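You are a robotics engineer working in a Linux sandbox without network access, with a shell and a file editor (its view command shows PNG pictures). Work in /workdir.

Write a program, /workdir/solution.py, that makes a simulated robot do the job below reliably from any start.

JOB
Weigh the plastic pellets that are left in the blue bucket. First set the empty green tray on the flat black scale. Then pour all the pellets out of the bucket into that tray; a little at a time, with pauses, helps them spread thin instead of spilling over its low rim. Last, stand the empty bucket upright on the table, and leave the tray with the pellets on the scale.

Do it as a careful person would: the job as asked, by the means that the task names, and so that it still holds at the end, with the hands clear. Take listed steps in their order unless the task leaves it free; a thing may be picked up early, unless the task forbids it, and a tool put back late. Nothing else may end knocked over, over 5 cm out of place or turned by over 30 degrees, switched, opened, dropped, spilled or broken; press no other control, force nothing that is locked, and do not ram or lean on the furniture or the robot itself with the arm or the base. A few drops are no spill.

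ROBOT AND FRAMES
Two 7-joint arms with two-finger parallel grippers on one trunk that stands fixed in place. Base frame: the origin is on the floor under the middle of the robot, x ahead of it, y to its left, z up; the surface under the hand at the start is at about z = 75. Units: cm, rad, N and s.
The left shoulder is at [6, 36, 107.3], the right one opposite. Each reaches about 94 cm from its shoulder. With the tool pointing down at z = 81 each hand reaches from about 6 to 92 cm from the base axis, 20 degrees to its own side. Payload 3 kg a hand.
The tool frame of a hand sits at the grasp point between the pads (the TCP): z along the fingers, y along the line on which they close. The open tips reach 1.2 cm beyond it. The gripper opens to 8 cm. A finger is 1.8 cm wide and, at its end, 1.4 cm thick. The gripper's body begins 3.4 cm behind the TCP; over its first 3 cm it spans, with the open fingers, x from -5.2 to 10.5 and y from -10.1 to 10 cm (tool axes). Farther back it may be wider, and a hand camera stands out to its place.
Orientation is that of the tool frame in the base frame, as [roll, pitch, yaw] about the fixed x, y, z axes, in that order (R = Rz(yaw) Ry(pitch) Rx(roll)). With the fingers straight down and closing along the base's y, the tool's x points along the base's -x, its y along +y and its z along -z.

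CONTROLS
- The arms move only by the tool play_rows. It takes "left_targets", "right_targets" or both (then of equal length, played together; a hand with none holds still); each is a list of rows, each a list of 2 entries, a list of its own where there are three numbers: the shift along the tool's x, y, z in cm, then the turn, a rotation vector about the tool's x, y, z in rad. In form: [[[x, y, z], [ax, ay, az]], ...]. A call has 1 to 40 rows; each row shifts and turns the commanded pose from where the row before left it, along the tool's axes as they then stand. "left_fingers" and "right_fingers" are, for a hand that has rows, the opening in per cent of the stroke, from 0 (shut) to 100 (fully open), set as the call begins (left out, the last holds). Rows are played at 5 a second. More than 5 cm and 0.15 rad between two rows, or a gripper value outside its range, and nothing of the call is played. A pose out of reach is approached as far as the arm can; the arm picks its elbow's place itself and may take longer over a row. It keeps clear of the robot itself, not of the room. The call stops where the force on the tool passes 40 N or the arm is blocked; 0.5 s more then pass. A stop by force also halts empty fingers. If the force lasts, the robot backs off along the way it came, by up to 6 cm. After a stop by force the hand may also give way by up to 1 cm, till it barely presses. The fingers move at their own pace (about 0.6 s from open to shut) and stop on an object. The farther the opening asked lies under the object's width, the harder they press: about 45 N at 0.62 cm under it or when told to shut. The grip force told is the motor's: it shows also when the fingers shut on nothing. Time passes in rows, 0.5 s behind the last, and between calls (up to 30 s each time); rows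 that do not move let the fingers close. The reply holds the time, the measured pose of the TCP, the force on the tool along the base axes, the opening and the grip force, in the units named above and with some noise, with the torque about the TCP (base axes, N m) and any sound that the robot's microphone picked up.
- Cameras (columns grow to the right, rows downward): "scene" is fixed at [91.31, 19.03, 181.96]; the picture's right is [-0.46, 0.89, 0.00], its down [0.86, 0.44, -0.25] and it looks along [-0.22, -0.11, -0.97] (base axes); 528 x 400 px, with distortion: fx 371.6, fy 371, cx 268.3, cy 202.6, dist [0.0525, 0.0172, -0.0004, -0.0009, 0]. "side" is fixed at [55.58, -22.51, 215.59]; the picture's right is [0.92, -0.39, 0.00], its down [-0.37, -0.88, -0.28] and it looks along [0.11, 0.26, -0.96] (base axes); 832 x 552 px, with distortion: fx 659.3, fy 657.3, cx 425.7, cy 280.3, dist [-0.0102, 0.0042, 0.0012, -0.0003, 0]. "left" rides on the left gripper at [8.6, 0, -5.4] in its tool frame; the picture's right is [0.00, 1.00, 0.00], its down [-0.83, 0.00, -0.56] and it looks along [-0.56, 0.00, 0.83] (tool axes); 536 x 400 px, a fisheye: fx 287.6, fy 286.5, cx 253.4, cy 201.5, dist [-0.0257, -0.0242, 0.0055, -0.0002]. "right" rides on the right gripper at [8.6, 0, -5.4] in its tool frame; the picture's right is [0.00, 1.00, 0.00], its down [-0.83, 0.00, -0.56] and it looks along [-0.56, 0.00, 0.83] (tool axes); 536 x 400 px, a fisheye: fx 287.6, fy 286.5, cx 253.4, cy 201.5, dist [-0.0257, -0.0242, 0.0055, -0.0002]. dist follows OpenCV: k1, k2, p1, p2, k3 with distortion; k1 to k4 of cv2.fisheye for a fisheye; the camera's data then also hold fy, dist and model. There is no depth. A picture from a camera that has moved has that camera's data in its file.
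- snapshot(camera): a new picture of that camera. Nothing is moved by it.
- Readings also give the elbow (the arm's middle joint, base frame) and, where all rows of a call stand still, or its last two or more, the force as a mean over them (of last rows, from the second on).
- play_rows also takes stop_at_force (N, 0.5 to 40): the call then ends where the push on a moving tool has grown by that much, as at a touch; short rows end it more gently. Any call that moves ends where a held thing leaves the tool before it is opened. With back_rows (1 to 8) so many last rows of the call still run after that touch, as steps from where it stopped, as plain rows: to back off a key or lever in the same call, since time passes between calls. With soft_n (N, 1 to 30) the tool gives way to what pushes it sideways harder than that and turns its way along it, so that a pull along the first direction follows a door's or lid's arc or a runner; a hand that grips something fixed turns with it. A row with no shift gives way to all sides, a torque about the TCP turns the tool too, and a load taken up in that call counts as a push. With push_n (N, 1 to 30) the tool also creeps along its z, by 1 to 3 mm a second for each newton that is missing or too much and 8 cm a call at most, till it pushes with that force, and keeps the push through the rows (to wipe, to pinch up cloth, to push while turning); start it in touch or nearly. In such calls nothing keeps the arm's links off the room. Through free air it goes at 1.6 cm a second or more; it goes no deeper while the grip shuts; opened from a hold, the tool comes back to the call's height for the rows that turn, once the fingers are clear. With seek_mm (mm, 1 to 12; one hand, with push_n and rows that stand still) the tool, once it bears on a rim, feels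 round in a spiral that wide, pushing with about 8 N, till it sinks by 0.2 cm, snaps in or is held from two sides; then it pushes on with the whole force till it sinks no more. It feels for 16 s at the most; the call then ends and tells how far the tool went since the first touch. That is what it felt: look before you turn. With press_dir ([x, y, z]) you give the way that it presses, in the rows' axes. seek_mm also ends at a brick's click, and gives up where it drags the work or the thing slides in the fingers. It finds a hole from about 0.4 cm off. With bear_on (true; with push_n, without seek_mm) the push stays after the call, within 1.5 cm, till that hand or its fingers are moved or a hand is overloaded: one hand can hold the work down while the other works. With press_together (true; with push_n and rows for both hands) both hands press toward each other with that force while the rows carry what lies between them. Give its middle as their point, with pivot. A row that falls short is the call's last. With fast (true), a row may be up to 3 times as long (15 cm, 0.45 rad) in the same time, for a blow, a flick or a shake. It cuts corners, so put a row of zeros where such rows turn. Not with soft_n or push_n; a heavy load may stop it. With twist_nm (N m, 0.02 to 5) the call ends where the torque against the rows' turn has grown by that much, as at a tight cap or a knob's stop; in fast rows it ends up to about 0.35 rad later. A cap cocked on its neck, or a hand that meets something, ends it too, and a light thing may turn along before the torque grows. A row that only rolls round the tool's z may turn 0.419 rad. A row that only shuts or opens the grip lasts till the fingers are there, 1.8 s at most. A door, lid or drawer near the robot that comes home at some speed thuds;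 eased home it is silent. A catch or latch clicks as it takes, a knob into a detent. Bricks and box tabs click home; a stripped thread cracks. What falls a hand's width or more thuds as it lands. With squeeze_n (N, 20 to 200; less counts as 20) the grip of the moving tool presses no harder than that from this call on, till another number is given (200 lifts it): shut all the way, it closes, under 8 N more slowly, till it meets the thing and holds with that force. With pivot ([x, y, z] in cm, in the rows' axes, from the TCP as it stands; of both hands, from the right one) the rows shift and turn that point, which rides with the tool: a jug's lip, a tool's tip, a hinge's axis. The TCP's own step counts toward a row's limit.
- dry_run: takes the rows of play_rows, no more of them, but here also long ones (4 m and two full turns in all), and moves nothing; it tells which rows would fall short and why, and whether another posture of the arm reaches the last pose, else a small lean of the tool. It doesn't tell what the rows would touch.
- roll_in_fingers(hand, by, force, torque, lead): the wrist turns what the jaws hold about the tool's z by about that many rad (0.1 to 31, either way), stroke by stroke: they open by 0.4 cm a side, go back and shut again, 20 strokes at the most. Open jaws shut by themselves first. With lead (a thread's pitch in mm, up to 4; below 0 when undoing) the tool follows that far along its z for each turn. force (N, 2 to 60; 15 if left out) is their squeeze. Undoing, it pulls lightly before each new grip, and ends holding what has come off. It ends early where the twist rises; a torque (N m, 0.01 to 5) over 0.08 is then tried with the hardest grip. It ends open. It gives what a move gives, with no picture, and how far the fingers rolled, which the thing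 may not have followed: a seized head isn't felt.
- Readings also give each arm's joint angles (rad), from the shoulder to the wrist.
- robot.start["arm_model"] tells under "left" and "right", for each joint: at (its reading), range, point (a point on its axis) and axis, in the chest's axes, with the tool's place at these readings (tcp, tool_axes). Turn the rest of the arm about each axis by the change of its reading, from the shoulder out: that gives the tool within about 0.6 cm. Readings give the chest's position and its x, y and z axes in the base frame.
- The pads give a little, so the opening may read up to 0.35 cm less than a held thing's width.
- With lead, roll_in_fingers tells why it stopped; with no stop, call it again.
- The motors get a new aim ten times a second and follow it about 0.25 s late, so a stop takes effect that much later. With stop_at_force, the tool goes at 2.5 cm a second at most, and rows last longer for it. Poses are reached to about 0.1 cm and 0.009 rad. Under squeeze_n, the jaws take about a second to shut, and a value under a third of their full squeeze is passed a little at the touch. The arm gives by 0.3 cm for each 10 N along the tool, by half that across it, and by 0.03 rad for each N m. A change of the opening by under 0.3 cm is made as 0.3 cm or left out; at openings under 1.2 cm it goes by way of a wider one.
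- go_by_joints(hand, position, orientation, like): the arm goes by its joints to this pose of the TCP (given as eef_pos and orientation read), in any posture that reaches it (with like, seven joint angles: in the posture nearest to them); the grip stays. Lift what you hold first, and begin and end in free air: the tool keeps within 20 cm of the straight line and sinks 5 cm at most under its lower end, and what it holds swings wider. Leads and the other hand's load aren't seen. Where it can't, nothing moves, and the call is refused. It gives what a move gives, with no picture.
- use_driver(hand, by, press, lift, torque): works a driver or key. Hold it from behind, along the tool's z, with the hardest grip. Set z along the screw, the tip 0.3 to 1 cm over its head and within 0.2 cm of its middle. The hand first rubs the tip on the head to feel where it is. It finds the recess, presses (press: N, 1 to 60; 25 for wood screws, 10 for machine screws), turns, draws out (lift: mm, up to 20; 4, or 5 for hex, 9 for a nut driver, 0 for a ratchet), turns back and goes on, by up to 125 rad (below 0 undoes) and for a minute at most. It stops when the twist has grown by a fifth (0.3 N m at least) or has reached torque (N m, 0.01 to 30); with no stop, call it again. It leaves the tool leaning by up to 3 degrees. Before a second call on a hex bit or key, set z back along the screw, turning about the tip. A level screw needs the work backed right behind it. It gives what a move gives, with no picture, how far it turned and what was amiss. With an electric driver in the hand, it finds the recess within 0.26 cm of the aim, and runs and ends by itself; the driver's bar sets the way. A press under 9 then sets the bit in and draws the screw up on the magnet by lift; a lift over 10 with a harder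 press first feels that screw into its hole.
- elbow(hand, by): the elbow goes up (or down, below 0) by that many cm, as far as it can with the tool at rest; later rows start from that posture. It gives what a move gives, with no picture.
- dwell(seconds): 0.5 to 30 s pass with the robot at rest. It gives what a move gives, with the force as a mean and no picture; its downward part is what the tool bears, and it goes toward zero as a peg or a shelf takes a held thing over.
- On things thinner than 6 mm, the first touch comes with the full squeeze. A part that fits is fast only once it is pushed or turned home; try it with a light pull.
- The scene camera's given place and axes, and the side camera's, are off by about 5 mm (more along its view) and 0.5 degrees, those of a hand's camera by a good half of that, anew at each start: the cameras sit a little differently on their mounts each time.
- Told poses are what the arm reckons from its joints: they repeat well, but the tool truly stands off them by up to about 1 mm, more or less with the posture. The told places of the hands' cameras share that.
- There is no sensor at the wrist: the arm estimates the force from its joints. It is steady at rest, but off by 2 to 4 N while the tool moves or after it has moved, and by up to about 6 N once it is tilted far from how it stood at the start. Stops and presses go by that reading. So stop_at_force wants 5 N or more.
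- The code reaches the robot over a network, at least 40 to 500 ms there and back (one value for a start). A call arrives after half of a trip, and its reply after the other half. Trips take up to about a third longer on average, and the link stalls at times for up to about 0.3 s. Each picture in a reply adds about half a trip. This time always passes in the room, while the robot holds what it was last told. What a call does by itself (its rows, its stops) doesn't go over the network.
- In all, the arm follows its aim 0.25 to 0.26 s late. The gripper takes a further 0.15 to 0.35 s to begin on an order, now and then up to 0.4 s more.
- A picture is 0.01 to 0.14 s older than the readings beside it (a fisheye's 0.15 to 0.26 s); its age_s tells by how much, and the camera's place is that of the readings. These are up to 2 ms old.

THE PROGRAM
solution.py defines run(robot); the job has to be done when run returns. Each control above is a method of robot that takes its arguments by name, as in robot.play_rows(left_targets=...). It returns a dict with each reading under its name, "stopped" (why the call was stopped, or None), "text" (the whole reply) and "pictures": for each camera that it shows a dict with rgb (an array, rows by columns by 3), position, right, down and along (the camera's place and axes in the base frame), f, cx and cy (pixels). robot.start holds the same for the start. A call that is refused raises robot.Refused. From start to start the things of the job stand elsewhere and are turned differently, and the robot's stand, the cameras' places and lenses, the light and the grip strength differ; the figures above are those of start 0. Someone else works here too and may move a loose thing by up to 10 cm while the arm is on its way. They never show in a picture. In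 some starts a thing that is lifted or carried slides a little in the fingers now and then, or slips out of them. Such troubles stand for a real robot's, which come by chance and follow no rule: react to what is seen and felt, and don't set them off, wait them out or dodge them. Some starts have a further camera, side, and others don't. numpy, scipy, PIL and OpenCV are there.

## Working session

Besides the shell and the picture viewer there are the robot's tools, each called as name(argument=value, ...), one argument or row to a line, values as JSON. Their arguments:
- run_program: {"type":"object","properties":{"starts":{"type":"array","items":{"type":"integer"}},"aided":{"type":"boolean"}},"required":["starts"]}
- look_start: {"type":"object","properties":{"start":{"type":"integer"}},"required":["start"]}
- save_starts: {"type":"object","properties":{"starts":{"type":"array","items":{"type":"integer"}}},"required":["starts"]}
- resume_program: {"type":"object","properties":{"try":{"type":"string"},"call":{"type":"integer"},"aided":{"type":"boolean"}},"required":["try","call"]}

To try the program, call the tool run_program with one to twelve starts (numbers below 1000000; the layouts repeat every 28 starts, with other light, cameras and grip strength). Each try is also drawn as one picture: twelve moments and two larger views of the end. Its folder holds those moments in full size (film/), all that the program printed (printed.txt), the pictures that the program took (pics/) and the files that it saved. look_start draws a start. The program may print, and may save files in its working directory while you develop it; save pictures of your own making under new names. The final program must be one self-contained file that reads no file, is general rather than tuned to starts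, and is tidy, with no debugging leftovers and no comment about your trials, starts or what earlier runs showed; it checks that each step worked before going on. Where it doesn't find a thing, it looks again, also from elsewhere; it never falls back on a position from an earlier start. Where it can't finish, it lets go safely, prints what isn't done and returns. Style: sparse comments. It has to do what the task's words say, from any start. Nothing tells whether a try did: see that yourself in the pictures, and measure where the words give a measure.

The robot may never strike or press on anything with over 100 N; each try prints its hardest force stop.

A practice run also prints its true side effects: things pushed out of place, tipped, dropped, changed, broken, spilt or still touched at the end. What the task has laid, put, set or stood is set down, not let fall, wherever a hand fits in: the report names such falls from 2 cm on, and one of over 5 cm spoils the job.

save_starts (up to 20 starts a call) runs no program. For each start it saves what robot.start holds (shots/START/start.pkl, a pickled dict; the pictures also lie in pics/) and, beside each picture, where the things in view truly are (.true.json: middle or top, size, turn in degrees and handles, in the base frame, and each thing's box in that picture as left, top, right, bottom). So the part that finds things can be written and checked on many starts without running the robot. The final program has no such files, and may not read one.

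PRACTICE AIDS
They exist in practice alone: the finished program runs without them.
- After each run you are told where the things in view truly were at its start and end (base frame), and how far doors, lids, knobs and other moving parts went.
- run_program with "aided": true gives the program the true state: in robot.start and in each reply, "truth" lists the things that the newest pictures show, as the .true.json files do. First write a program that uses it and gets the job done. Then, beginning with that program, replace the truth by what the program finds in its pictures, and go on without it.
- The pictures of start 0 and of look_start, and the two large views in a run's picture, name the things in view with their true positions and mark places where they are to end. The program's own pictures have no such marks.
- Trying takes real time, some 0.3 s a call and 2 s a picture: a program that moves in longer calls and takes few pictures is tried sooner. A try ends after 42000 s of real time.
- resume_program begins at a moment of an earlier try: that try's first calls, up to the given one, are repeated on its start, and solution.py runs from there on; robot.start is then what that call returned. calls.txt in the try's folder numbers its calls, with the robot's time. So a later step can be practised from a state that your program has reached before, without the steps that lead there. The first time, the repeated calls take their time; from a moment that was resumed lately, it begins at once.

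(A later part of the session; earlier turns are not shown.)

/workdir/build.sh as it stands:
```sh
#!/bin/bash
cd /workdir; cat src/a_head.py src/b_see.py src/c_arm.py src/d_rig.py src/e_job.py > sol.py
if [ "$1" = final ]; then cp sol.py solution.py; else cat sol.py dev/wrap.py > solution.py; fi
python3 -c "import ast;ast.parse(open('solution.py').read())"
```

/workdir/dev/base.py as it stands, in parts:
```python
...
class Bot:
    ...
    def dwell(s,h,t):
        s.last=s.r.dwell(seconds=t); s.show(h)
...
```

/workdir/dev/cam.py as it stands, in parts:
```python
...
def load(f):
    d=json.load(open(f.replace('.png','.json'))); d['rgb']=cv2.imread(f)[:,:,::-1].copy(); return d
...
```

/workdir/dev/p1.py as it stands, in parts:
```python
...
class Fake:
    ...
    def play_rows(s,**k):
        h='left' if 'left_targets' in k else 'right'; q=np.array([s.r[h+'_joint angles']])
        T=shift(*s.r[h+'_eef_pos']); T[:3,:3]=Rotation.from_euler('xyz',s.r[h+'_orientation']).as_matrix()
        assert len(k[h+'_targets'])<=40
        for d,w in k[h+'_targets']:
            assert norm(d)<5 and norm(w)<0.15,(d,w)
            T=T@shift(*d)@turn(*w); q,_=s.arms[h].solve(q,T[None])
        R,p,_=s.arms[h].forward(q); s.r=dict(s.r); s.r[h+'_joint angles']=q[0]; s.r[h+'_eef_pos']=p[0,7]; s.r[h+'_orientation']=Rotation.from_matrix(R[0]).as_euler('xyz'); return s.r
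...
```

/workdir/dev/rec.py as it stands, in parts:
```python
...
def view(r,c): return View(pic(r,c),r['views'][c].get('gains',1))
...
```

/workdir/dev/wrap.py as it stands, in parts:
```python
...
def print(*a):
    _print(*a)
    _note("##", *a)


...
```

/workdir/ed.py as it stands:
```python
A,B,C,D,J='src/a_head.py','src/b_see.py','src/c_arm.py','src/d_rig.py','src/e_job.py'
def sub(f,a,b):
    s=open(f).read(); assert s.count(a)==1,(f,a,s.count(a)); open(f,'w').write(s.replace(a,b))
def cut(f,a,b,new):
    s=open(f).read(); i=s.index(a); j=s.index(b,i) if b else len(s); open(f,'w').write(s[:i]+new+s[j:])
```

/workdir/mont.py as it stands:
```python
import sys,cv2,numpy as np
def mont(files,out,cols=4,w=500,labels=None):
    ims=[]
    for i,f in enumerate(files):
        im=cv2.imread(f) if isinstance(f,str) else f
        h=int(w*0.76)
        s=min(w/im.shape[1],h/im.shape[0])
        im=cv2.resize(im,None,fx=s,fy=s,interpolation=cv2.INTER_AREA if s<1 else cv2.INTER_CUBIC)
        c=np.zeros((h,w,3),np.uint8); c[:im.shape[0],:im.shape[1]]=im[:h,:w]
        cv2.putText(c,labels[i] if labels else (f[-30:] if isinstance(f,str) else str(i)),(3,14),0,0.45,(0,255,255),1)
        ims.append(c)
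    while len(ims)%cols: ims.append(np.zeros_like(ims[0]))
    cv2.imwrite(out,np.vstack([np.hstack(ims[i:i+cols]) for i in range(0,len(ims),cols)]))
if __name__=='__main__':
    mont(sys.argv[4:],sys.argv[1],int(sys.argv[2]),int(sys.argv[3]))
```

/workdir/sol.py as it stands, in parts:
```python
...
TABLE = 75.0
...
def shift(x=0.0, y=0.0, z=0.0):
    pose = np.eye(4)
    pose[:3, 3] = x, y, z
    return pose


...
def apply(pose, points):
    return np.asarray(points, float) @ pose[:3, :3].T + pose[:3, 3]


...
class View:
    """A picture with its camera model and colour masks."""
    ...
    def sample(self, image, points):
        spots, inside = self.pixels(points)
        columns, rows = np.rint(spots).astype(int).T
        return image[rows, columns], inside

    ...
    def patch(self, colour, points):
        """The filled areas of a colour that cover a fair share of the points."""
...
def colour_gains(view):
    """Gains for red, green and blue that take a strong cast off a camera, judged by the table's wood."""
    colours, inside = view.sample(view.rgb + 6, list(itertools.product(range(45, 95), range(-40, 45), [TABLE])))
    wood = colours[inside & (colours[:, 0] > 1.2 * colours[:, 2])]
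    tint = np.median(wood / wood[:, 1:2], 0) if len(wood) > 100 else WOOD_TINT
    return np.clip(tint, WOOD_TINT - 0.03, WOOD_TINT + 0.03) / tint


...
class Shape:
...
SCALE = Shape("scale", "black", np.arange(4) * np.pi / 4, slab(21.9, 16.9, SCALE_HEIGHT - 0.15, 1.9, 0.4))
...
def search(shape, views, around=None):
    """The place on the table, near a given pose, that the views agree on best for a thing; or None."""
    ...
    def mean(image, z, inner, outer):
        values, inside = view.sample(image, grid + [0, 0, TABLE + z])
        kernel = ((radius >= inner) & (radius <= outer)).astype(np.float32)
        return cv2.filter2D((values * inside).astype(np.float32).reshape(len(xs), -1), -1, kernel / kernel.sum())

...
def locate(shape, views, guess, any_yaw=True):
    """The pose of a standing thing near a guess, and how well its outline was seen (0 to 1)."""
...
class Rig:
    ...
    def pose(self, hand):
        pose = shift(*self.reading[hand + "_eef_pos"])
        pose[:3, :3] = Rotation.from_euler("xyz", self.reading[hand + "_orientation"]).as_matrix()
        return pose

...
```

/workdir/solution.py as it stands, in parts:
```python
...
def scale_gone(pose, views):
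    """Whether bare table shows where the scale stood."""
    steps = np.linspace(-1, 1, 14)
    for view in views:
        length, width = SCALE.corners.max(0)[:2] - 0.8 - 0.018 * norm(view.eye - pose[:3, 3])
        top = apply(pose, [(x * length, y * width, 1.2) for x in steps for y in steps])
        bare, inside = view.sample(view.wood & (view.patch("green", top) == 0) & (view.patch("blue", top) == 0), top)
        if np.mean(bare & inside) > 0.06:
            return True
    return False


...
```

View /workdir/v/b.png

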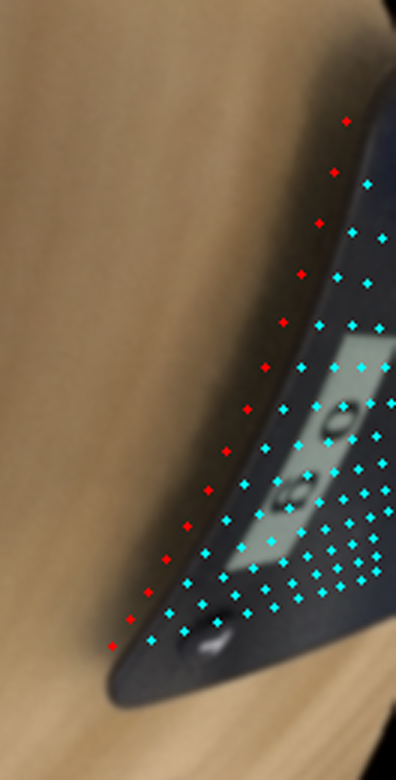

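```bash
cd /workdir && cat > dev/dg2.py <<'E'
import sys,json,cv2,numpy as np,glob,os
sys.path.insert(0,'/workdir')
from sol import *
steps=np.linspace(-1,1,14)
def share(pose,view,new):
    d=norm(view.eye - pose[:3, 3])
    m=0.8+0.018*d
    if new: m*=d/(view.eye[2]-TABLE)
    length, width = np.maximum(SCALE.corners.max(0)[:2] - m,1)
    top = apply(pose, [(x * length, y * width, SCALE.height if new else 1.2) for x in steps for y in steps])
    bare, inside = view.sample(view.wood & (view.patch("green", top) == 0) & (view.patch("blue", top) == 0), top)
    return np.mean(bare&inside)
for s in range(7012,7024):
    d=f'runs/071_start{s}/pics/'
    def pic(n):
        p=d+n+'.png'; j=json.load(open(p[:-4]+'.json')); j['rgb']=cv2.imread(p)[...,::-1].copy(); return j
    names=sorted(os.path.basename(p)[:-4] for p in glob.glob(d+'*.png'))
    g={n[4:]:colour_gains(View(pic(n))) for n in names if n[:3]=='000'}
    V=lambda n:View(pic(n),g[n[4:]])
    v0=[V('000_'+c) for c in g]
    p=locate(SCALE,v0,search(SCALE,v0))[0]
    first=[n for n in names if n[:3]!='000' and 'right' in n][0]
    p,sn=locate(SCALE,[V(first)],p,False)
    out=[]
    sens={}
    rest=[n for n in names if n[:3]!='000']
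    for i,n in enumerate(rest[:16]+rest[-3:]):
        v=V(n); a,b=share(p,v,0),share(p,v,1)
        if a>0 or b>0: out.append(f'{n}:{a:.2f}/{b:.2f}')
    # triples low right + left + scene
    tri=[rest[i:i+3] for i in range(14) if [x[4:] for x in rest[i:i+3]]==['right','left','scene']]
    line=''
    for t in tri[1:3]:
        vs=[V(n) for n in t]
        for r in (3,4,6):
            o=[0,0]
            for a in np.arange(8)*np.pi/4:
                q=shift(r*np.cos(a),r*np.sin(a))@p
                for k in (0,1): o[k]+=max(share(q,v,k) for v in vs)>0.06
            line+=f' r{r}:{o[0]}/{o[1]}'
        line+=' |'
    print(s,np.round(p[:2,3],1),out,line)
E
python3 dev/dg2.py
```

```text
7012 [77.7  1.7] []  r3:2/2 r4:8/7 r6:8/8 | r3:4/4 r4:6/6 r6:8/8 |
7013 [70.2 -1.9] []  r3:4/4 r4:8/8 r6:8/8 | r3:3/3 r4:8/8 r6:8/8 |
7014 [83.2  6.3] ['013_right:0.01/0.00']  r3:6/5 r4:8/8 r6:8/8 |
7015 [50.5 -1. ] []  r3:7/6 r4:8/8 r6:8/8 | r3:5/4 r4:7/6 r6:7/7 |
7016 [66.3 -3.3] ['024_right:0.01/0.00']  r3:6/6 r4:8/8 r6:8/8 | r3:2/2 r4:6/6 r6:8/8 |
7017 [68.6  8.3] ['016_right:0.09/0.00', '024_right:0.08/0.00', '027_right:0.07/0.00', '390_right:0.07/0.00']  r3:7/7 r4:8/8 r6:8/8 |
7018 [55.4  2.7] []  r3:8/7 r4:8/8 r6:8/8 |
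7019 [68.9  7.3] ['016_right:0.01/0.00', '040_right:0.01/0.00']  r3:8/8 r4:8/8 r6:8/8 |
7020 [82.8  7.8] []  r3:5/4 r4:7/7 r6:8/8 | r3:5/4 r4:7/7 r6:8/8 |
7021 [53.5  0.1] [] 
7022 [72.9 10.3] []  r3:1/1 r4:3/2 r6:8/7 | r3:1/2 r4:3/2 r6:8/7 |
7023 [46.1 -3.5] [] 
```

```bash
cd /workdir && python3 - <<'E'
from ed import *
sub(B,'''        length, width = SCALE.corners.max(0)[:2] - 0.8 - 0.018 * norm(view.eye - pose[:3, 3])
        top = apply(pose, [(x * length, y * width, 1.2) for x in steps for y in steps])
''','''        distance = norm(view.eye - pose[:3, 3])
        slant = distance / (view.eye[2] - TABLE)  # keeps the samples off the sides, which take on the table's colour
        length, width = np.maximum(SCALE.corners.max(0)[:2] - (0.8 + 0.018 * distance) * slant, 1)
        top = apply(pose, [(x * length, y * width, SCALE.height) for x in steps for y in steps])
''')
E
./build.sh final && diff final_v6.py solution.py; awk 'length>120' solution.py | wc -l; cp solution.py final_v7.py
```

```text
350,351c350,353
<         length, width = SCALE.corners.max(0)[:2] - 0.8 - 0.018 * norm(view.eye - pose[:3, 3])
<         top = apply(pose, [(x * length, y * width, 1.2) for x in steps for y in steps])
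---
>         distance = norm(view.eye - pose[:3, 3])
>         slant = distance / (view.eye[2] - TABLE)  # keeps the samples off the sides, which take on the table's colour
>         length, width = np.maximum(SCALE.corners.max(0)[:2] - (0.8 + 0.018 * distance) * slant, 1)
>         top = apply(pose, [(x * length, y * width, SCALE.height) for x in steps for y in steps])
0
```

run_program(
  starts=[7017,7024,7025,7026,7027,7028,7029,7030,7031,7032,7033,7034],
)

```text
start 7017: the program ran to its end; ended at 285 s after 240 calls; force stops 0; side effects: none; picture: runs/073_start7017/film.png
truly, at the start (base frame, cm): finished parts tray middle [68.0, -23.0, 77.0], turned 0.0 degrees; pellet scale middle [68.2, 8.2, 75.9], turned 0.0 degrees; bucket middle [56.6, 37.1, 88.2], turned -170.0 degrees; aisle row first table top top [139.0, 7.0, 75.0], turned 0.0 degrees; bucket handle middle [54.2, 50.2, 98.8], turned to 93.0 degrees (shut 93.0, open -93.0)
truly, at the end (base frame, cm): finished parts tray middle [68.4, 9.7, 78.8], turned 90.0 degrees; pellet scale middle [68.2, 8.2, 75.9], turned 0.0 degrees; bucket middle [57.2, 37.2, 88.2], turned 0.0 degrees; aisle row first table top top [139.0, 7.0, 75.0], turned 0.0 degrees; bucket handle middle [57.2, 24.0, 98.8], turned to 93.0 degrees (shut 93.0, open -93.0); pellet scale tare button middle [73.7, -0.4, 76.9], slid to -0.0 (shut 0.0, open 0.2)
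truly, parts that move: bucket handle turns from 93 (shut) to -93 (open) degrees: 93 at the start, 85.1 to 93 on the way, 93 at the end; pellet scale tare button slides from 0 (shut) to 2 (open) mm: -0 at the start, -0 to -0 on the way, -0 at the end
Done.

start 7024: the program ran to its end; ended at 226 s after 206 calls; force stops 0; side effects: none; picture: runs/073_start7024/film.png
truly, at the start (base frame, cm): finished parts tray middle [68.0, -28.0, 77.0], turned 0.0 degrees; pellet scale middle [86.6, 0.8, 75.9], turned 178.0 degrees; bucket middle [70.0, 30.0, 88.2], turned 0.0 degrees; aisle row first table top top [139.0, 2.0, 75.0], turned 0.0 degrees; bucket handle middle [70.0, 16.7, 98.8], turned to 93.0 degrees (shut 93.0, open -93.0); pellet scale tare button middle [81.4, 9.6, 76.9], slid to -0.0 (shut 0.0, open 0.2)
truly, at the end (base frame, cm): finished parts tray middle [86.5, -0.9, 78.8], turned 91.0 degrees; pellet scale middle [86.6, 0.8, 75.9], turned 178.0 degrees; bucket middle [68.8, 30.7, 88.2], turned 0.0 degrees; aisle row first table top top [139.0, 2.0, 75.0], turned 0.0 degrees; bucket handle middle [68.7, 17.4, 98.8], turned to 93.0 degrees (shut 93.0, open -93.0); pellet scale tare button middle [81.4, 9.6, 76.9], slid to -0.0 (shut 0.0, open 0.2)
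truly, parts that move: bucket handle turns from 93 (shut) to -93 (open) degrees: 93 at the start, 86.2 to 93 on the way, 93 at the end; pellet scale tare button slides from 0 (shut) to 2 (open) mm: -0 at the start, -0 to -0 on the way, -0 at the end
Done.

start 7025: the program ran to its end; ended at 291 s after 223 calls; force stops 0; side effects: none; picture: runs/073_start7025/film.png
truly, at the start (base frame, cm): finished parts tray middle [68.0, -33.0, 77.0], turned 0.0 degrees; pellet scale middle [70.0, -7.0, 75.9], turned 90.0 degrees; bucket middle [53.2, 36.7, 88.2], turned -9.0 degrees; aisle row first table top top [139.0, -3.0, 75.0], turned 0.0 degrees; bucket handle middle [51.1, 23.6, 98.8], turned to 93.0 degrees (shut 93.0, open -93.0)
truly, at the end (base frame, cm): finished parts tray middle [68.3, -7.4, 78.8], turned 0.0 degrees; pellet scale middle [70.0, -7.0, 75.9], turned 90.0 degrees; bucket middle [56.9, 31.4, 88.2], turned 2.0 degrees; aisle row first table top top [139.0, -3.0, 75.0], turned 0.0 degrees; bucket handle middle [57.4, 18.1, 98.8], turned to 93.0 degrees (shut 93.0, open -93.0); pellet scale tare button middle [78.6, -1.5, 76.9], slid to -0.0 (shut 0.0, open 0.2)
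truly, parts that move: bucket handle turns from 93 (shut) to -93 (open) degrees: 93 at the start, 85.8 to 93 on the way, 93 at the end; pellet scale tare button slides from 0 (shut) to 2 (open) mm: -0 at the start, -0 to -0 on the way, -0 at the end
Starting over: the tray is no longer where it was
Done.

start 7026: the program ran to its end; ended at 276 s after 206 calls; force stops 0; side effects: none; picture: runs/073_start7026/film.png
truly, at the start (base frame, cm): finished parts tray middle [68.0, -28.0, 77.0], turned 0.0 degrees; pellet scale middle [72.1, 1.5, 75.9], turned 78.0 degrees; bucket middle [59.6, 32.3, 88.2], turned 92.0 degrees; aisle row first table top top [139.0, 2.0, 75.0], turned 0.0 degrees; bucket handle middle [72.9, 32.6, 98.8], turned to 93.0 degrees (shut 93.0, open -93.0); pellet scale tare button middle [81.6, 5.1, 76.9], slid to -0.0 (shut 0.0, open 0.2)
truly, at the end (base frame, cm): finished parts tray middle [70.3, 1.5, 78.8], turned -12.0 degrees; pellet scale middle [72.1, 1.5, 75.9], turned 78.0 degrees; bucket middle [58.3, 32.1, 88.2], turned -1.0 degrees; aisle row first table top top [139.0, 2.0, 75.0], turned 0.0 degrees; bucket handle middle [58.0, 18.9, 98.8], turned to 93.0 degrees (shut 93.0, open -93.0); pellet scale tare button middle [81.6, 5.1, 76.9], slid to -0.0 (shut 0.0, open 0.2)
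truly, parts that move: bucket handle turns from 93 (shut) to -93 (open) degrees: 93 at the start, 83.7 to 93 on the way, 93 at the end; pellet scale tare button slides from 0 (shut) to 2 (open) mm: -0 at the start, -0 to -0 on the way, -0 at the end
Done.

start 7027: the program ran to its end; ended at 253 s after 206 calls; force stops 0; side effects: none; picture: runs/073_start7027/film.png
truly, at the start (base frame, cm): finished parts tray middle [63.0, -28.0, 77.0], turned 0.0 degrees; pellet scale middle [53.8, 1.0, 75.9], turned -81.0 degrees; bucket middle [65.0, 30.0, 88.2], turned 0.0 degrees; aisle row first table top top [134.0, 2.0, 75.0], turned 0.0 degrees; bucket handle middle [65.0, 16.7, 98.8], turned to 93.0 degrees (shut 93.0, open -93.0)
truly, at the end (base frame, cm): finished parts tray middle [55.5, 1.1, 78.8], turned 9.0 degrees; pellet scale middle [53.8, 1.0, 75.9], turned -81.0 degrees; bucket middle [65.1, 29.5, 88.2], turned -1.0 degrees; aisle row first table top top [134.0, 2.0, 75.0], turned 0.0 degrees; pellet scale tare button middle [46.2, -5.8, 76.9], slid to -0.0 (shut 0.0, open 0.2); bucket handle middle [64.7, 16.2, 98.8], turned to 93.0 degrees (shut 93.0, open -93.0)
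truly, parts that move: bucket handle turns from 93 (shut) to -93 (open) degrees: 93 at the start, 81.1 to 93 on the way, 93 at the end; pellet scale tare button slides from 0 (shut) to 2 (open) mm: -0 at the start, -0 to -0 on the way, -0 at the end
Done.

start 7028: the program ran to its end; ended at 243 s after 228 calls; force stops 0; side effects: none; picture: runs/073_start7028/film.png
truly, at the start (base frame, cm): finished parts tray middle [73.0, -23.0, 77.0], turned 0.0 degrees; pellet scale middle [73.1, 9.5, 75.9], turned 91.0 degrees; bucket middle [75.0, 35.0, 88.2], turned 0.0 degrees; aisle row first table top top [144.0, 7.0, 75.0], turned 0.0 degrees; bucket handle middle [75.0, 21.7, 98.8], turned to 93.0 degrees (shut 93.0, open -93.0)
truly, at the end (base frame, cm): finished parts tray middle [71.2, 9.5, 78.8], turned 1.0 degrees; pellet scale middle [73.1, 9.5, 75.9], turned 91.0 degrees; bucket middle [73.9, 34.3, 88.2], turned 0.0 degrees; aisle row first table top top [144.0, 7.0, 75.0], turned 0.0 degrees; bucket handle middle [74.0, 21.0, 98.8], turned to 93.0 degrees (shut 93.0, open -93.0); pellet scale tare button middle [81.6, 15.1, 76.9], slid to -0.0 (shut 0.0, open 0.2)
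truly, parts that move: bucket handle turns from 93 (shut) to -93 (open) degrees: 93 at the start, 86.3 to 93 on the way, 93 at the end; pellet scale tare button slides from 0 (shut) to 2 (open) mm: -0 at the start, -0 to -0 on the way, -0 at the end
Starting over: the tray is no longer where it was
Done.

start 7029: the program ran to its end; ended at 379 s after 300 calls; force stops 0; side effects: none; picture: runs/073_start7029/film.png
truly, at the start (base frame, cm): finished parts tray middle [73.0, -28.0, 77.0], turned 0.0 degrees; pellet scale middle [75.0, -2.0, 75.9], turned 90.0 degrees; bucket middle [63.3, 29.9, 88.2], turned 85.0 degrees; aisle row first table top top [144.0, 2.0, 75.0], turned 0.0 degrees; bucket handle middle [76.5, 28.7, 98.8], turned to 93.0 degrees (shut 93.0, open -93.0); pellet scale tare button middle [83.6, 3.5, 76.9], slid to -0.0 (shut 0.0, open 0.2)
truly, at the end (base frame, cm): finished parts tray middle [73.1, -1.9, 78.8], turned 0.0 degrees; pellet scale middle [75.0, -2.0, 75.9], turned 90.0 degrees; bucket middle [61.1, 29.0, 88.2], turned -1.0 degrees; aisle row first table top top [144.0, 2.0, 75.0], turned 0.0 degrees; bucket handle middle [60.9, 15.8, 98.8], turned to 93.0 degrees (shut 93.0, open -93.0); pellet scale tare button middle [83.6, 3.5, 76.9], slid to -0.0 (shut 0.0, open 0.2)
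truly, parts that move: bucket handle turns from 93 (shut) to -93 (open) degrees: 93 at the start, 85.6 to 93 on the way, 93 at the end; pellet scale tare button slides from 0 (shut) to 2 (open) mm: -0 at the start, -0 to -0 on the way, -0 at the end
Starting over: the tray slipped out of the fingers
Starting over: the bucket has slid down to its rim
Done.

start 7030: the program ran to its end; ended at 240 s after 205 calls; force stops 0; side effects: none; picture: runs/073_start7030/film.png
truly, at the start (base frame, cm): finished parts tray middle [73.0, -28.0, 77.0], turned 0.0 degrees; pellet scale middle [65.7, 3.0, 75.9], turned 73.0 degrees; bucket middle [75.0, 30.0, 88.2], turned 0.0 degrees; aisle row first table top top [144.0, 2.0, 75.0], turned 0.0 degrees; bucket handle middle [75.0, 16.7, 98.8], turned to 93.0 degrees (shut 93.0, open -93.0); pellet scale tare button middle [75.5, 5.8, 76.9], slid to -0.0 (shut 0.0, open 0.2)
truly, at the end (base frame, cm): finished parts tray middle [63.9, 3.7, 78.8], turned -17.0 degrees; pellet scale middle [65.7, 3.0, 75.9], turned 73.0 degrees; bucket middle [74.4, 29.7, 88.2], turned 0.0 degrees; aisle row first table top top [144.0, 2.0, 75.0], turned 0.0 degrees; bucket handle middle [74.4, 16.4, 98.8], turned to 93.0 degrees (shut 93.0, open -93.0); pellet scale tare button middle [75.5, 5.8, 76.9], slid to -0.0 (shut 0.0, open 0.2)
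truly, parts that move: bucket handle turns from 93 (shut) to -93 (open) degrees: 93 at the start, 85.2 to 93 on the way, 93 at the end; pellet scale tare button slides from 0 (shut) to 2 (open) mm: -0 at the start, -0 to -0 on the way, -0 at the end
Done.

start 7031: the program ran to its end; ended at 239 s after 207 calls; force stops 1, the hardest at 40 N; side effects: none; picture: runs/073_start7031/film.png
truly, at the start (base frame, cm): finished parts tray middle [68.0, -33.0, 77.0], turned 0.0 degrees; pellet scale middle [70.0, -7.0, 75.9], turned 90.0 degrees; bucket middle [58.7, 20.0, 88.2], turned -85.0 degrees; aisle row first table top top [139.0, -3.0, 75.0], turned 0.0 degrees; bucket handle middle [45.5, 18.9, 98.8], turned to 93.0 degrees (shut 93.0, open -93.0); pellet scale tare button middle [78.6, -1.5, 76.9], slid to -0.0 (shut 0.0, open 0.2)
truly, at the end (base frame, cm): finished parts tray middle [68.0, -7.1, 78.8], turned 0.0 degrees; pellet scale middle [70.0, -7.0, 75.9], turned 90.0 degrees; bucket middle [58.4, 19.9, 88.2], turned 0.0 degrees; aisle row first table top top [139.0, -3.0, 75.0], turned 0.0 degrees; bucket handle middle [58.4, 6.6, 98.8], turned to 93.0 degrees (shut 93.0, open -93.0); pellet scale tare button middle [78.6, -1.5, 76.9], slid to -0.0 (shut 0.0, open 0.2)
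truly, parts that move: bucket handle turns from 93 (shut) to -93 (open) degrees: 93 at the start, 85.3 to 93 on the way, 93 at the end; pellet scale tare button slides from 0 (shut) to 2 (open) mm: -0 at the start, -0 to -0 on the way, -0 at the end
Done.

start 7032: the program ran to its end; ended at 271 s after 211 calls; force stops 0; side effects: none; picture: runs/073_start7032/film.png
truly, at the start (base frame, cm): finished parts tray middle [73.0, -28.0, 77.0], turned 0.0 degrees; pellet scale middle [62.0, 1.3, 75.9], turned -1.0 degrees; bucket middle [75.0, 30.0, 88.2], turned 0.0 degrees; aisle row first table top top [144.0, 2.0, 75.0], turned 0.0 degrees; bucket handle middle [75.0, 16.7, 98.8], turned to 93.0 degrees (shut 93.0, open -93.0)
truly, at the end (base frame, cm): finished parts tray middle [62.0, 2.8, 78.8], turned 89.0 degrees; pellet scale middle [62.0, 1.3, 75.9], turned -1.0 degrees; bucket middle [70.9, 34.4, 88.2], turned 6.0 degrees; aisle row first table top top [144.0, 2.0, 75.0], turned 0.0 degrees; pellet scale tare button middle [67.4, -7.4, 76.9], slid to -0.0 (shut 0.0, open 0.2); bucket handle middle [72.3, 21.2, 98.8], turned to 93.0 degrees (shut 93.0, open -93.0)
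truly, parts that move: bucket handle turns from 93 (shut) to -93 (open) degrees: 93 at the start, 85.9 to 93 on the way, 93 at the end; pellet scale tare button slides from 0 (shut) to 2 (open) mm: -0 at the start, -0 to -0 on the way, -0 at the end
Done.

start 7033: the program ran to its end; ended at 258 s after 222 calls; force stops 0; side effects: none; picture: runs/073_start7033/film.png
truly, at the start (base frame, cm): finished parts tray middle [63.0, -28.0, 77.0], turned 0.0 degrees; pellet scale middle [80.8, 2.7, 75.9], turned -115.0 degrees; bucket middle [65.0, 30.0, 88.2], turned 0.0 degrees; aisle row first table top top [134.0, 2.0, 75.0], turned 0.0 degrees; bucket handle middle [65.0, 16.7, 98.8], turned to 93.0 degrees (shut 93.0, open -93.0); pellet scale tare button middle [70.7, 1.3, 76.9], slid to -0.0 (shut 0.0, open 0.2)
truly, at the end (base frame, cm): finished parts tray middle [82.5, 2.1, 78.8], turned -24.0 degrees; pellet scale middle [80.8, 2.7, 75.9], turned -114.0 degrees; bucket middle [64.0, 30.1, 88.2], turned 0.0 degrees; aisle row first table top top [134.0, 2.0, 75.0], turned 0.0 degrees; bucket handle middle [64.0, 16.8, 98.8], turned to 93.0 degrees (shut 93.0, open -93.0); pellet scale tare button middle [70.7, 1.3, 76.9], slid to -0.0 (shut 0.0, open 0.2)
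truly, parts that move: bucket handle turns from 93 (shut) to -93 (open) degrees: 93 at the start, 86.6 to 93 on the way, 93 at the end; pellet scale tare button slides from 0 (shut) to 2 (open) mm: -0 at the start, -0 to -0 on the way, -0 at the end
Starting over: the tray is no longer where it was
Done.

start 7034: the program ran to its end; ended at 232 s after 206 calls; force stops 0; side effects: none; picture: runs/073_start7034/film.png
truly, at the start (base frame, cm): finished parts tray middle [68.0, -28.0, 77.0], turned 0.0 degrees; pellet scale middle [52.4, 1.1, 75.9], turned -55.0 degrees; bucket middle [70.0, 30.0, 88.2], turned 0.0 degrees; aisle row first table top top [139.0, 2.0, 75.0], turned 0.0 degrees; bucket handle middle [70.0, 16.7, 98.8], turned to 93.0 degrees (shut 93.0, open -93.0); pellet scale tare button middle [48.5, -8.3, 76.9], slid to -0.0 (shut 0.0, open 0.2)
truly, at the end (base frame, cm): finished parts tray middle [53.8, 2.2, 78.8], turned 35.0 degrees; pellet scale middle [52.4, 1.1, 75.9], turned -55.0 degrees; bucket middle [70.2, 29.9, 88.2], turned -1.0 degrees; aisle row first table top top [139.0, 2.0, 75.0], turned 0.0 degrees; pellet scale tare button middle [48.5, -8.3, 76.9], slid to -0.0 (shut 0.0, open 0.2); bucket handle middle [70.0, 16.6, 98.8], turned to 93.0 degrees (shut 93.0, open -93.0)
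truly, parts that move: bucket handle turns from 93 (shut) to -93 (open) degrees: 93 at the start, 85.7 to 93 on the way, 93 at the end; pellet scale tare button slides from 0 (shut) to 2 (open) mm: -0 at the start, -0 to -0 on the way, -0 at the end
Done.
```

```bash
cd /workdir && cp -r runs/073_start7031 keep/ && python3 ends.py 073; grep -n -i -E "stop|force" runs/073_start7031/calls.txt | head; cat ends.py
```

```text
import sys,glob,cv2,numpy as np
from mont import mont
ims=[];lab=[]
for run in sorted(sum([glob.glob(f'runs/{a}*') for a in sys.argv[1:]],[])):
    L=cv2.imread(sorted(glob.glob(run+'/pics/*left.png'))[-1]); R=cv2.imread(sorted(glob.glob(run+'/pics/*right.png'))[-1])
    L=cv2.resize((255*(L[15:185,170:340]/255.)**0.6).astype(np.uint8),(200,200))
    R=R.copy(); R[-150:,-150:]=cv2.resize(L,(150,150),interpolation=cv2.INTER_AREA)
    ims.append(R); lab.append(run[5:])
mont(ims,'v/a.png',3,536,lab)
```

View /workdir/v/a.png

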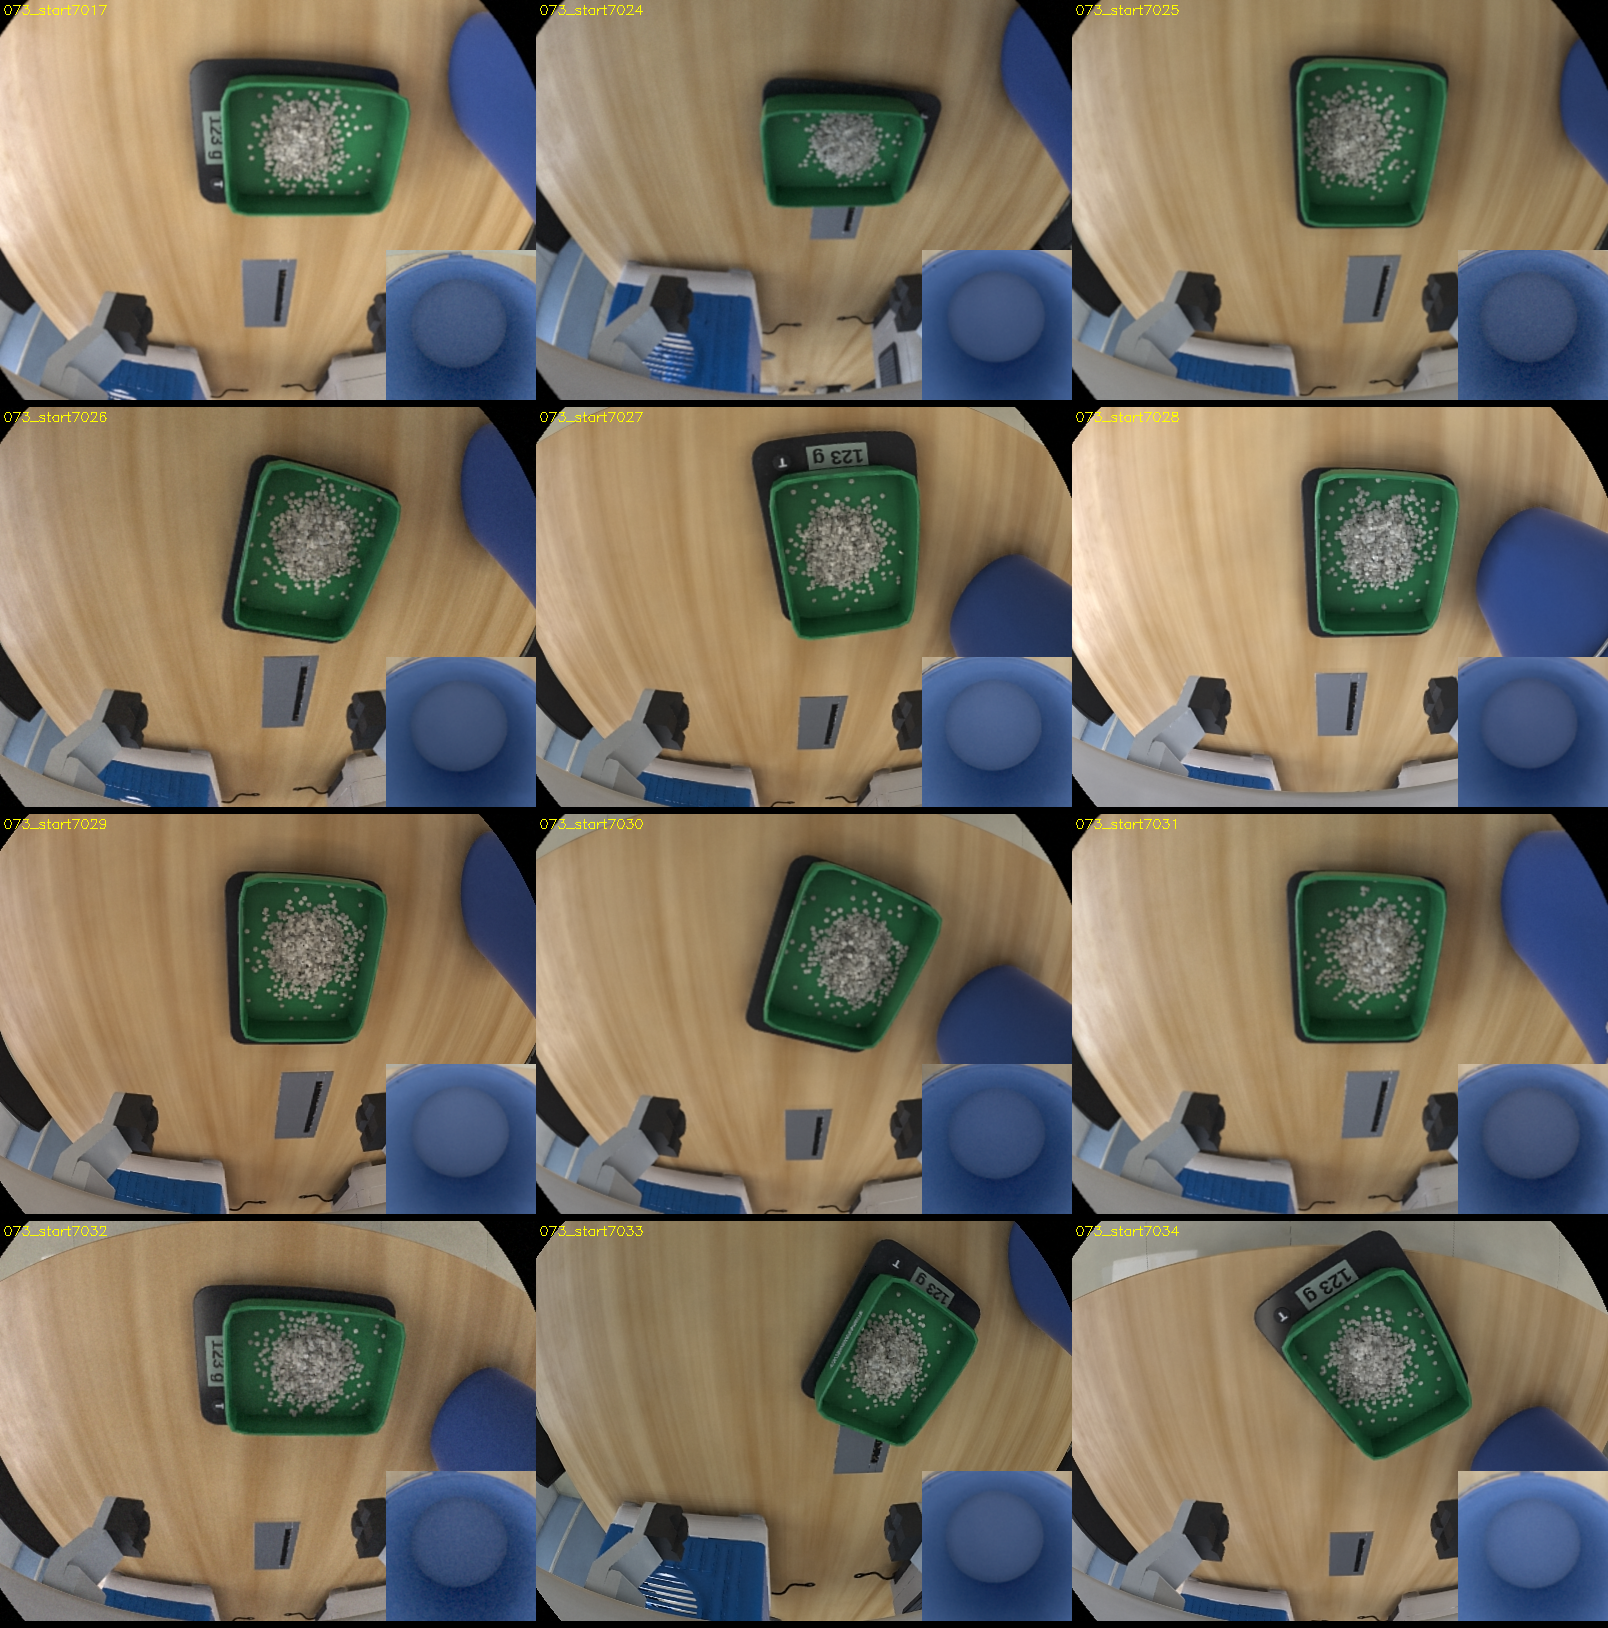

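```bash
cd /workdir && ./build.sh && echo ok
```

```text
ok
```

run_program(
  starts=[7031],
)

```text
start 7031: the program ran to its end; ended at 237 s after 207 calls; force stops 1, the hardest at 40 N; side effects: none; picture: runs/074_start7031/film.png
truly, at the start (base frame, cm): finished parts tray middle [68.0, -33.0, 77.0], turned 0.0 degrees; pellet scale middle [70.0, -7.0, 75.9], turned 90.0 degrees; bucket middle [58.7, 20.0, 88.2], turned -85.0 degrees; aisle row first table top top [139.0, -3.0, 75.0], turned 0.0 degrees; bucket handle middle [45.5, 18.9, 98.8], turned to 93.0 degrees (shut 93.0, open -93.0); pellet scale tare button middle [78.6, -1.5, 76.9], slid to -0.0 (shut 0.0, open 0.2)
truly, at the end (base frame, cm): finished parts tray middle [68.2, -7.1, 78.8], turned 0.0 degrees; pellet scale middle [70.0, -7.0, 75.9], turned 90.0 degrees; bucket middle [58.1, 19.9, 88.2], turned -1.0 degrees; aisle row first table top top [139.0, -3.0, 75.0], turned 0.0 degrees; bucket handle middle [57.9, 6.7, 98.8], turned to 93.0 degrees (shut 93.0, open -93.0); pellet scale tare button middle [78.6, -1.5, 76.9], slid to -0.0 (shut 0.0, open 0.2)
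truly, parts that move: bucket handle turns from 93 (shut) to -93 (open) degrees: 93 at the start, 85.4 to 93 on the way, 93 at the end; pellet scale tare button slides from 0 (shut) to 2 (open) mm: -0 at the start, -0 to -0 on the way, -0 at the end
  !![55] stopped in row 1 (left hand): the force on the tool passed its limit at 40 N (the readings are from after the 
Done.
```

```bash
cd /workdir && ./build.sh final; d=$(ls -d runs/*_start7031 | tail -1); echo $d; grep -n '!!' $d/notes.txt | head; cat ct.py
```

```text
runs/074_start7031
17:##   !![55] stopped in row 1 (left hand): the force on the tool passed its limit at 40 N (the readings are from after the 
60:  !![198] stopped in row 15 (left hand): the force on the tool changed by as much as was asked; the commanded pose now l
import sys
L=[l.split() for l in open(f'runs/{sys.argv[1]}/calls.txt')]; t=0;o=[]
for l in L:
    d=float(l[1])-t; t=float(l[1])
    if l[3]!='snapshot' and int(sys.argv[2])<=int(l[0])<=int(sys.argv[3]): o.append(f"{l[0]}{l[3][0]}{d:.1f}" if l[3]!='dwell' else 'd')
    if len(l)>4: o.append(str(l[4:]))
print(*o)
```

```bash
cd /workdir && d=runs/074_start7031; sed -n 44,64p $d/log.txt | cut -c1-230; sed -n 10,22p $d/notes.txt | cut -c1-200; ls $d/pics/*.png | sed -n 15,32p | xargs -n1 basename | tr '\n' ' '
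```

```text
44 dwell {'seconds': 0.5} 60.9
45 snapshot {'camera': 'left'} 60.9
46 play_rows {'left_targets': 12, 'stop_at_force': 7} 65.6 [46.72, 24.32, 98.89] [0.1, -0.8, 3.0] [0.08, -0.03, 0.05] 6.0 0.1 [0.454, -0.314, -0.182, 2.674, -0.096, 0.653, -1.478]
47 dwell {'seconds': 0.5} 66.7
48 snapshot {'camera': 'left'} 66.7
49 snapshot {'camera': 'right'} 66.7
50 snapshot {'camera': 'scene'} 66.7
51 play_rows {'left_targets': 8} 69.6 [46.79, 24.3, 98.66] [-0.4, -1.0, 0.7] [-0.08, 0.05, 0.0] 6.0 0.0 [0.353, -0.368, -0.119, 2.889, -0.229, 0.157, -1.379]
52 play_rows {'left_targets': 1, 'left_fingers': 20} 71.2 [46.77, 24.29, 98.63] [-0.7, -1.7, 0.3] [-0.01, 0.05, 0.04] 1.58 0.5 [0.353, -0.368, -0.119, 2.889, -0.229, 0.157, -1.379]
53 dwell {'seconds': 0.5} 72.3
54 play_rows {'left_targets': 7} 74.4 [46.84, 24.33, 98.55] [1.1, 1.0, 0.3] [-0.19, 0.28, -0.04] 1.6 0.4 [0.463, -0.304, -0.192, 2.672, -0.094, 0.648, -1.484]
55 play_rows {'left_targets': 1, 'left_fingers': 0} 75.5 [46.82, 24.34, 98.52] [-2.0, 0.2, -0.6] [-0.1, -0.04, -0.04] 0.4 0.0 [0.463, -0.302, -0.192, 2.672, -0.094, 0.649, -1.484]
56 play_rows {'left_targets': 1, 'left_fingers': 0} 76.7 [46.81, 24.35, 98.5] [-1.3, 0.4, -0.2] [0.01, -0.04, -0.03] 0.38 23.8 [0.463, -0.302, -0.192, 2.672, -0.094, 0.648, -1.484]
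57 dwell {'seconds': 0.5} 77.8
58 play_rows {'left_targets': 19} 82.3 [58.09, 20.03, 109.04] [-0.9, -1.8, -5.1] [0.0, 0.17, -0.32] 0.4 24.0 [0.476, 0.171, -0.18, 1.758, -0.003, 1.52, -1.538]
59 dwell {'seconds': 0.5} 83.4
60 snapshot {'camera': 'right'} 83.4
61 snapshot {'camera': 'scene'} 83.4
62 play_rows {'left_targets': 21} 88.7 [58.05, 19.34, 108.99] [0.1, -0.8, -4.0] [-0.44, 0.14, -0.18] 0.38 24.5 [0.443, 0.03, -0.236, 1.983, 0.339, 1.237, -0.281]
63 dwell {'seconds': 0.5} 89.8
64 snapshot {'camera': 'right'} 89.8
[23 30s] see_grip: tray [ 68.3 -33.4  81.1] yaw -0 tilt 0.1 cov 0.92 w 0.3 grip [ 0.  -6.8  2. ]
[28 36s] see_grip: tray [68.4 -7.2 81.1] yaw -0 tilt 0.1 cov 0.92 w 0.3 grip [ 0.  -6.8  2. ]
[38 48s] update: tray [68.4 -7.4 78.8] yaw -0 tilt 0.0 cov 1.0
[41 51s] update: bucket [58.5 20.2 88.2] yaw -85 tilt 0.0 cov 1.0
[41 51s] plan_pour: (array([58.5, 20.2]), False, 0, 0)
[45 61s] confirm: bucket [58.9 19.8 88.2] yaw -85 tilt 0.0 cov 0.54
[50 67s] mismatch: 0.000
##   !![55] stopped in row 1 (left hand): the force on the tool passed its limit at 40 N (the readings are from after the 
[57 78s] take: bucket [58.9 19.8 88.2] yaw -85 tilt 0.0 w 0.38 g 24.4
[61 83s] see_grip: bucket [65.1 17.4 94.4] yaw -87 tilt 24.5 cov 0.79 w 0.38 grip [ -5.6 -11.7  23.4] [1. 0. 0.]
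[65 90s] see_grip: bucket [61.1 25.7 93.8] yaw -3 tilt 25.9 cov 0.83 w 0.38 grip [ -5.6 -11.6  23.8] [-0. -1.  0.]
[65 90s] update: tray [67.6 -7.8 78.8] yaw -1 tilt 0.0 cov 1.0
[69 94s] see_grip: bucket [ 59.3  22.3 103.3] yaw -0 tilt 29.8 cov 0.83 w 0.38 grip [ -5.7 -11.6  23.6] [-0. -1. -0.]
033_right.png 034_left.png 035_scene.png 045_right.png 048_left.png 054_left.png 058_left.png 059_right.png 060_scene.png 073_right.png 074_scene.png 078_right.png 079_scene.png 082_right.png 083_scene.png 086_right.png 087_scene.png 090_right.png 
```

```bash
cd /workdir && cat > solution.py <<'E'
def run(robot):
    Z=[[[0,0,0],[0,0,0]]]
    def show(tag,r):
        print(tag,r['time'],r['stopped'],r['left_gripper_width'],r['left_grip_force'],r['left_wrist_force'])
    show('sq',robot.play_rows(left_targets=Z,left_fingers=0,squeeze_n=120))
    show('dw',robot.dwell(seconds=0.5))
    show('dw',robot.dwell(seconds=2))
    show('full',robot.play_rows(left_targets=Z,left_fingers=0,squeeze_n=200))
    show('dw',robot.dwell(seconds=1))
E
```

```text
(no output)
```

resume_program(
  try="074_start7031",
  call=54,
)

```text
start 7031: the program ran to its end; ended at 82 s after 5 calls; force stops 1, the hardest at 40 N; side effects: bucket is still touched; bucket/bail is still touched; picture: runs/075_start7031/film.png
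truly, at the start (base frame, cm): finished parts tray middle [68.0, -33.0, 77.0], turned 0.0 degrees; pellet scale middle [70.0, -7.0, 75.9], turned 90.0 degrees; bucket middle [58.7, 20.0, 88.2], turned -85.0 degrees; aisle row first table top top [139.0, -3.0, 75.0], turned 0.0 degrees; bucket handle middle [45.5, 18.9, 98.8], turned to 93.0 degrees (shut 93.0, open -93.0); pellet scale tare button middle [78.6, -1.5, 76.9], slid to -0.0 (shut 0.0, open 0.2)
truly, at the end (base frame, cm): finished parts tray middle [68.2, -7.1, 78.8], turned 0.0 degrees; pellet scale middle [70.0, -7.0, 75.9], turned 90.0 degrees; bucket middle [58.9, 20.0, 88.3], turned -85.0 degrees; aisle row first table top top [139.0, -3.0, 75.0], turned 0.0 degrees; bucket handle middle [45.7, 18.8, 100.1], turned to 87.4 degrees (shut 93.0, open -93.0)
truly, parts that move: bucket handle turns from 93 (shut) to -93 (open) degrees: 93 at the start, 87.3 to 93 on the way, 87.4 at the end; pellet scale tare button slides from 0 (shut) to 2 (open) mm: -0 at the start, -0 to -0 on the way, -0 at the end
sq 75.5 stopped in row 1 (left hand): the force on the tool passed its limit at 40 N (the readings are from after the stop); the commanded pose is now the measured one 0.4 0.2 [-2.0, 0.2, -0.6]
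dw 76.6 None 0.4 0.0 [-1.9, 0.1, -0.8]
dw 79.2 None 0.4 0.2 [-2.0, 0.1, -0.8]
full 80.5 None 0.38 24.3 [-2.0, -0.5, -0.5]
dw 82.1 None 0.38 23.6 [-1.8, -0.6, -0.5]
```

```bash
cd /workdir && ./build.sh final; cmp solution.py final_v7.py; grep -l "passed its limit" runs/*/printed.txt | wc -l; grep -h "passed its limit" runs/*/printed.txt | sed -E 's/.*stopped in row ([0-9]+) \(([a-z]+).* at ([0-9]+) N.*/row \1 \2 \3/' | sort | uniq -c; grep -l squeeze_n runs/*/solution.py | head
```

```text
12
      8 row 1 left 40
      1 row 11 right 40
      1 row 12 left 40
      1 row 29 right 40
      1 row 9 left 53
runs/003_start0/solution.py
runs/004_start5/solution.py
runs/005_start0/solution.py
runs/036_start1019/solution.py
runs/046_start1030/solution.py
runs/075_start7031/solution.py
```

```bash
cd /workdir && cat > solution.py <<'E'
def run(robot):
    Z=[[[0,0,0],[0,0,0]]]
    def show(tag,r):
        print(tag,r['time'],(r['stopped'] or '')[:90],r['left_gripper_width'],r['left_grip_force'],r['left_wrist_force'],r['left_torque'])
    for o in (14,9,0):
        show(o,robot.play_rows(left_targets=Z,left_fingers=o))
    show('dw',robot.dwell(seconds=0.5))
E
```

```text
(no output)
```

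resume_program(
  try="074_start7031",
  call=54,
)

```text
start 7031: the program ran to its end; ended at 79 s after 4 calls; force stops 0; side effects: bucket is still touched; bucket/bail is still touched; picture: runs/076_start7031/film.png
truly, at the start (base frame, cm): finished parts tray middle [68.0, -33.0, 77.0], turned 0.0 degrees; pellet scale middle [70.0, -7.0, 75.9], turned 90.0 degrees; bucket middle [58.7, 20.0, 88.2], turned -85.0 degrees; aisle row first table top top [139.0, -3.0, 75.0], turned 0.0 degrees; bucket handle middle [45.5, 18.9, 98.8], turned to 93.0 degrees (shut 93.0, open -93.0); pellet scale tare button middle [78.6, -1.5, 76.9], slid to -0.0 (shut 0.0, open 0.2)
truly, at the end (base frame, cm): finished parts tray middle [68.2, -7.1, 78.8], turned 0.0 degrees; pellet scale middle [70.0, -7.0, 75.9], turned 90.0 degrees; bucket middle [59.1, 20.0, 88.3], turned -85.0 degrees; aisle row first table top top [139.0, -3.0, 75.0], turned 0.0 degrees; bucket handle middle [45.8, 18.7, 100.2], turned to 87.0 degrees (shut 93.0, open -93.0)
truly, parts that move: bucket handle turns from 93 (shut) to -93 (open) degrees: 93 at the start, 87 to 93 on the way, 87 at the end; pellet scale tare button slides from 0 (shut) to 2 (open) mm: -0 at the start, -0 to -0 on the way, -0 at the end
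14 75.6  1.18 1.2 [0.7, -0.5, -0.2] [-0.06, 0.28, -0.06]
9 76.6  0.85 4.0 [0.8, -1.2, 1.7] [-0.06, 0.09, -0.05]
0 77.6  0.38 23.8 [-0.3, 0.3, 2.3] [-0.15, -0.06, 0.01]
dw 78.8  0.38 23.9 [-0.4, 0.4, 2.1] [-0.18, -0.06, 0.03]
```

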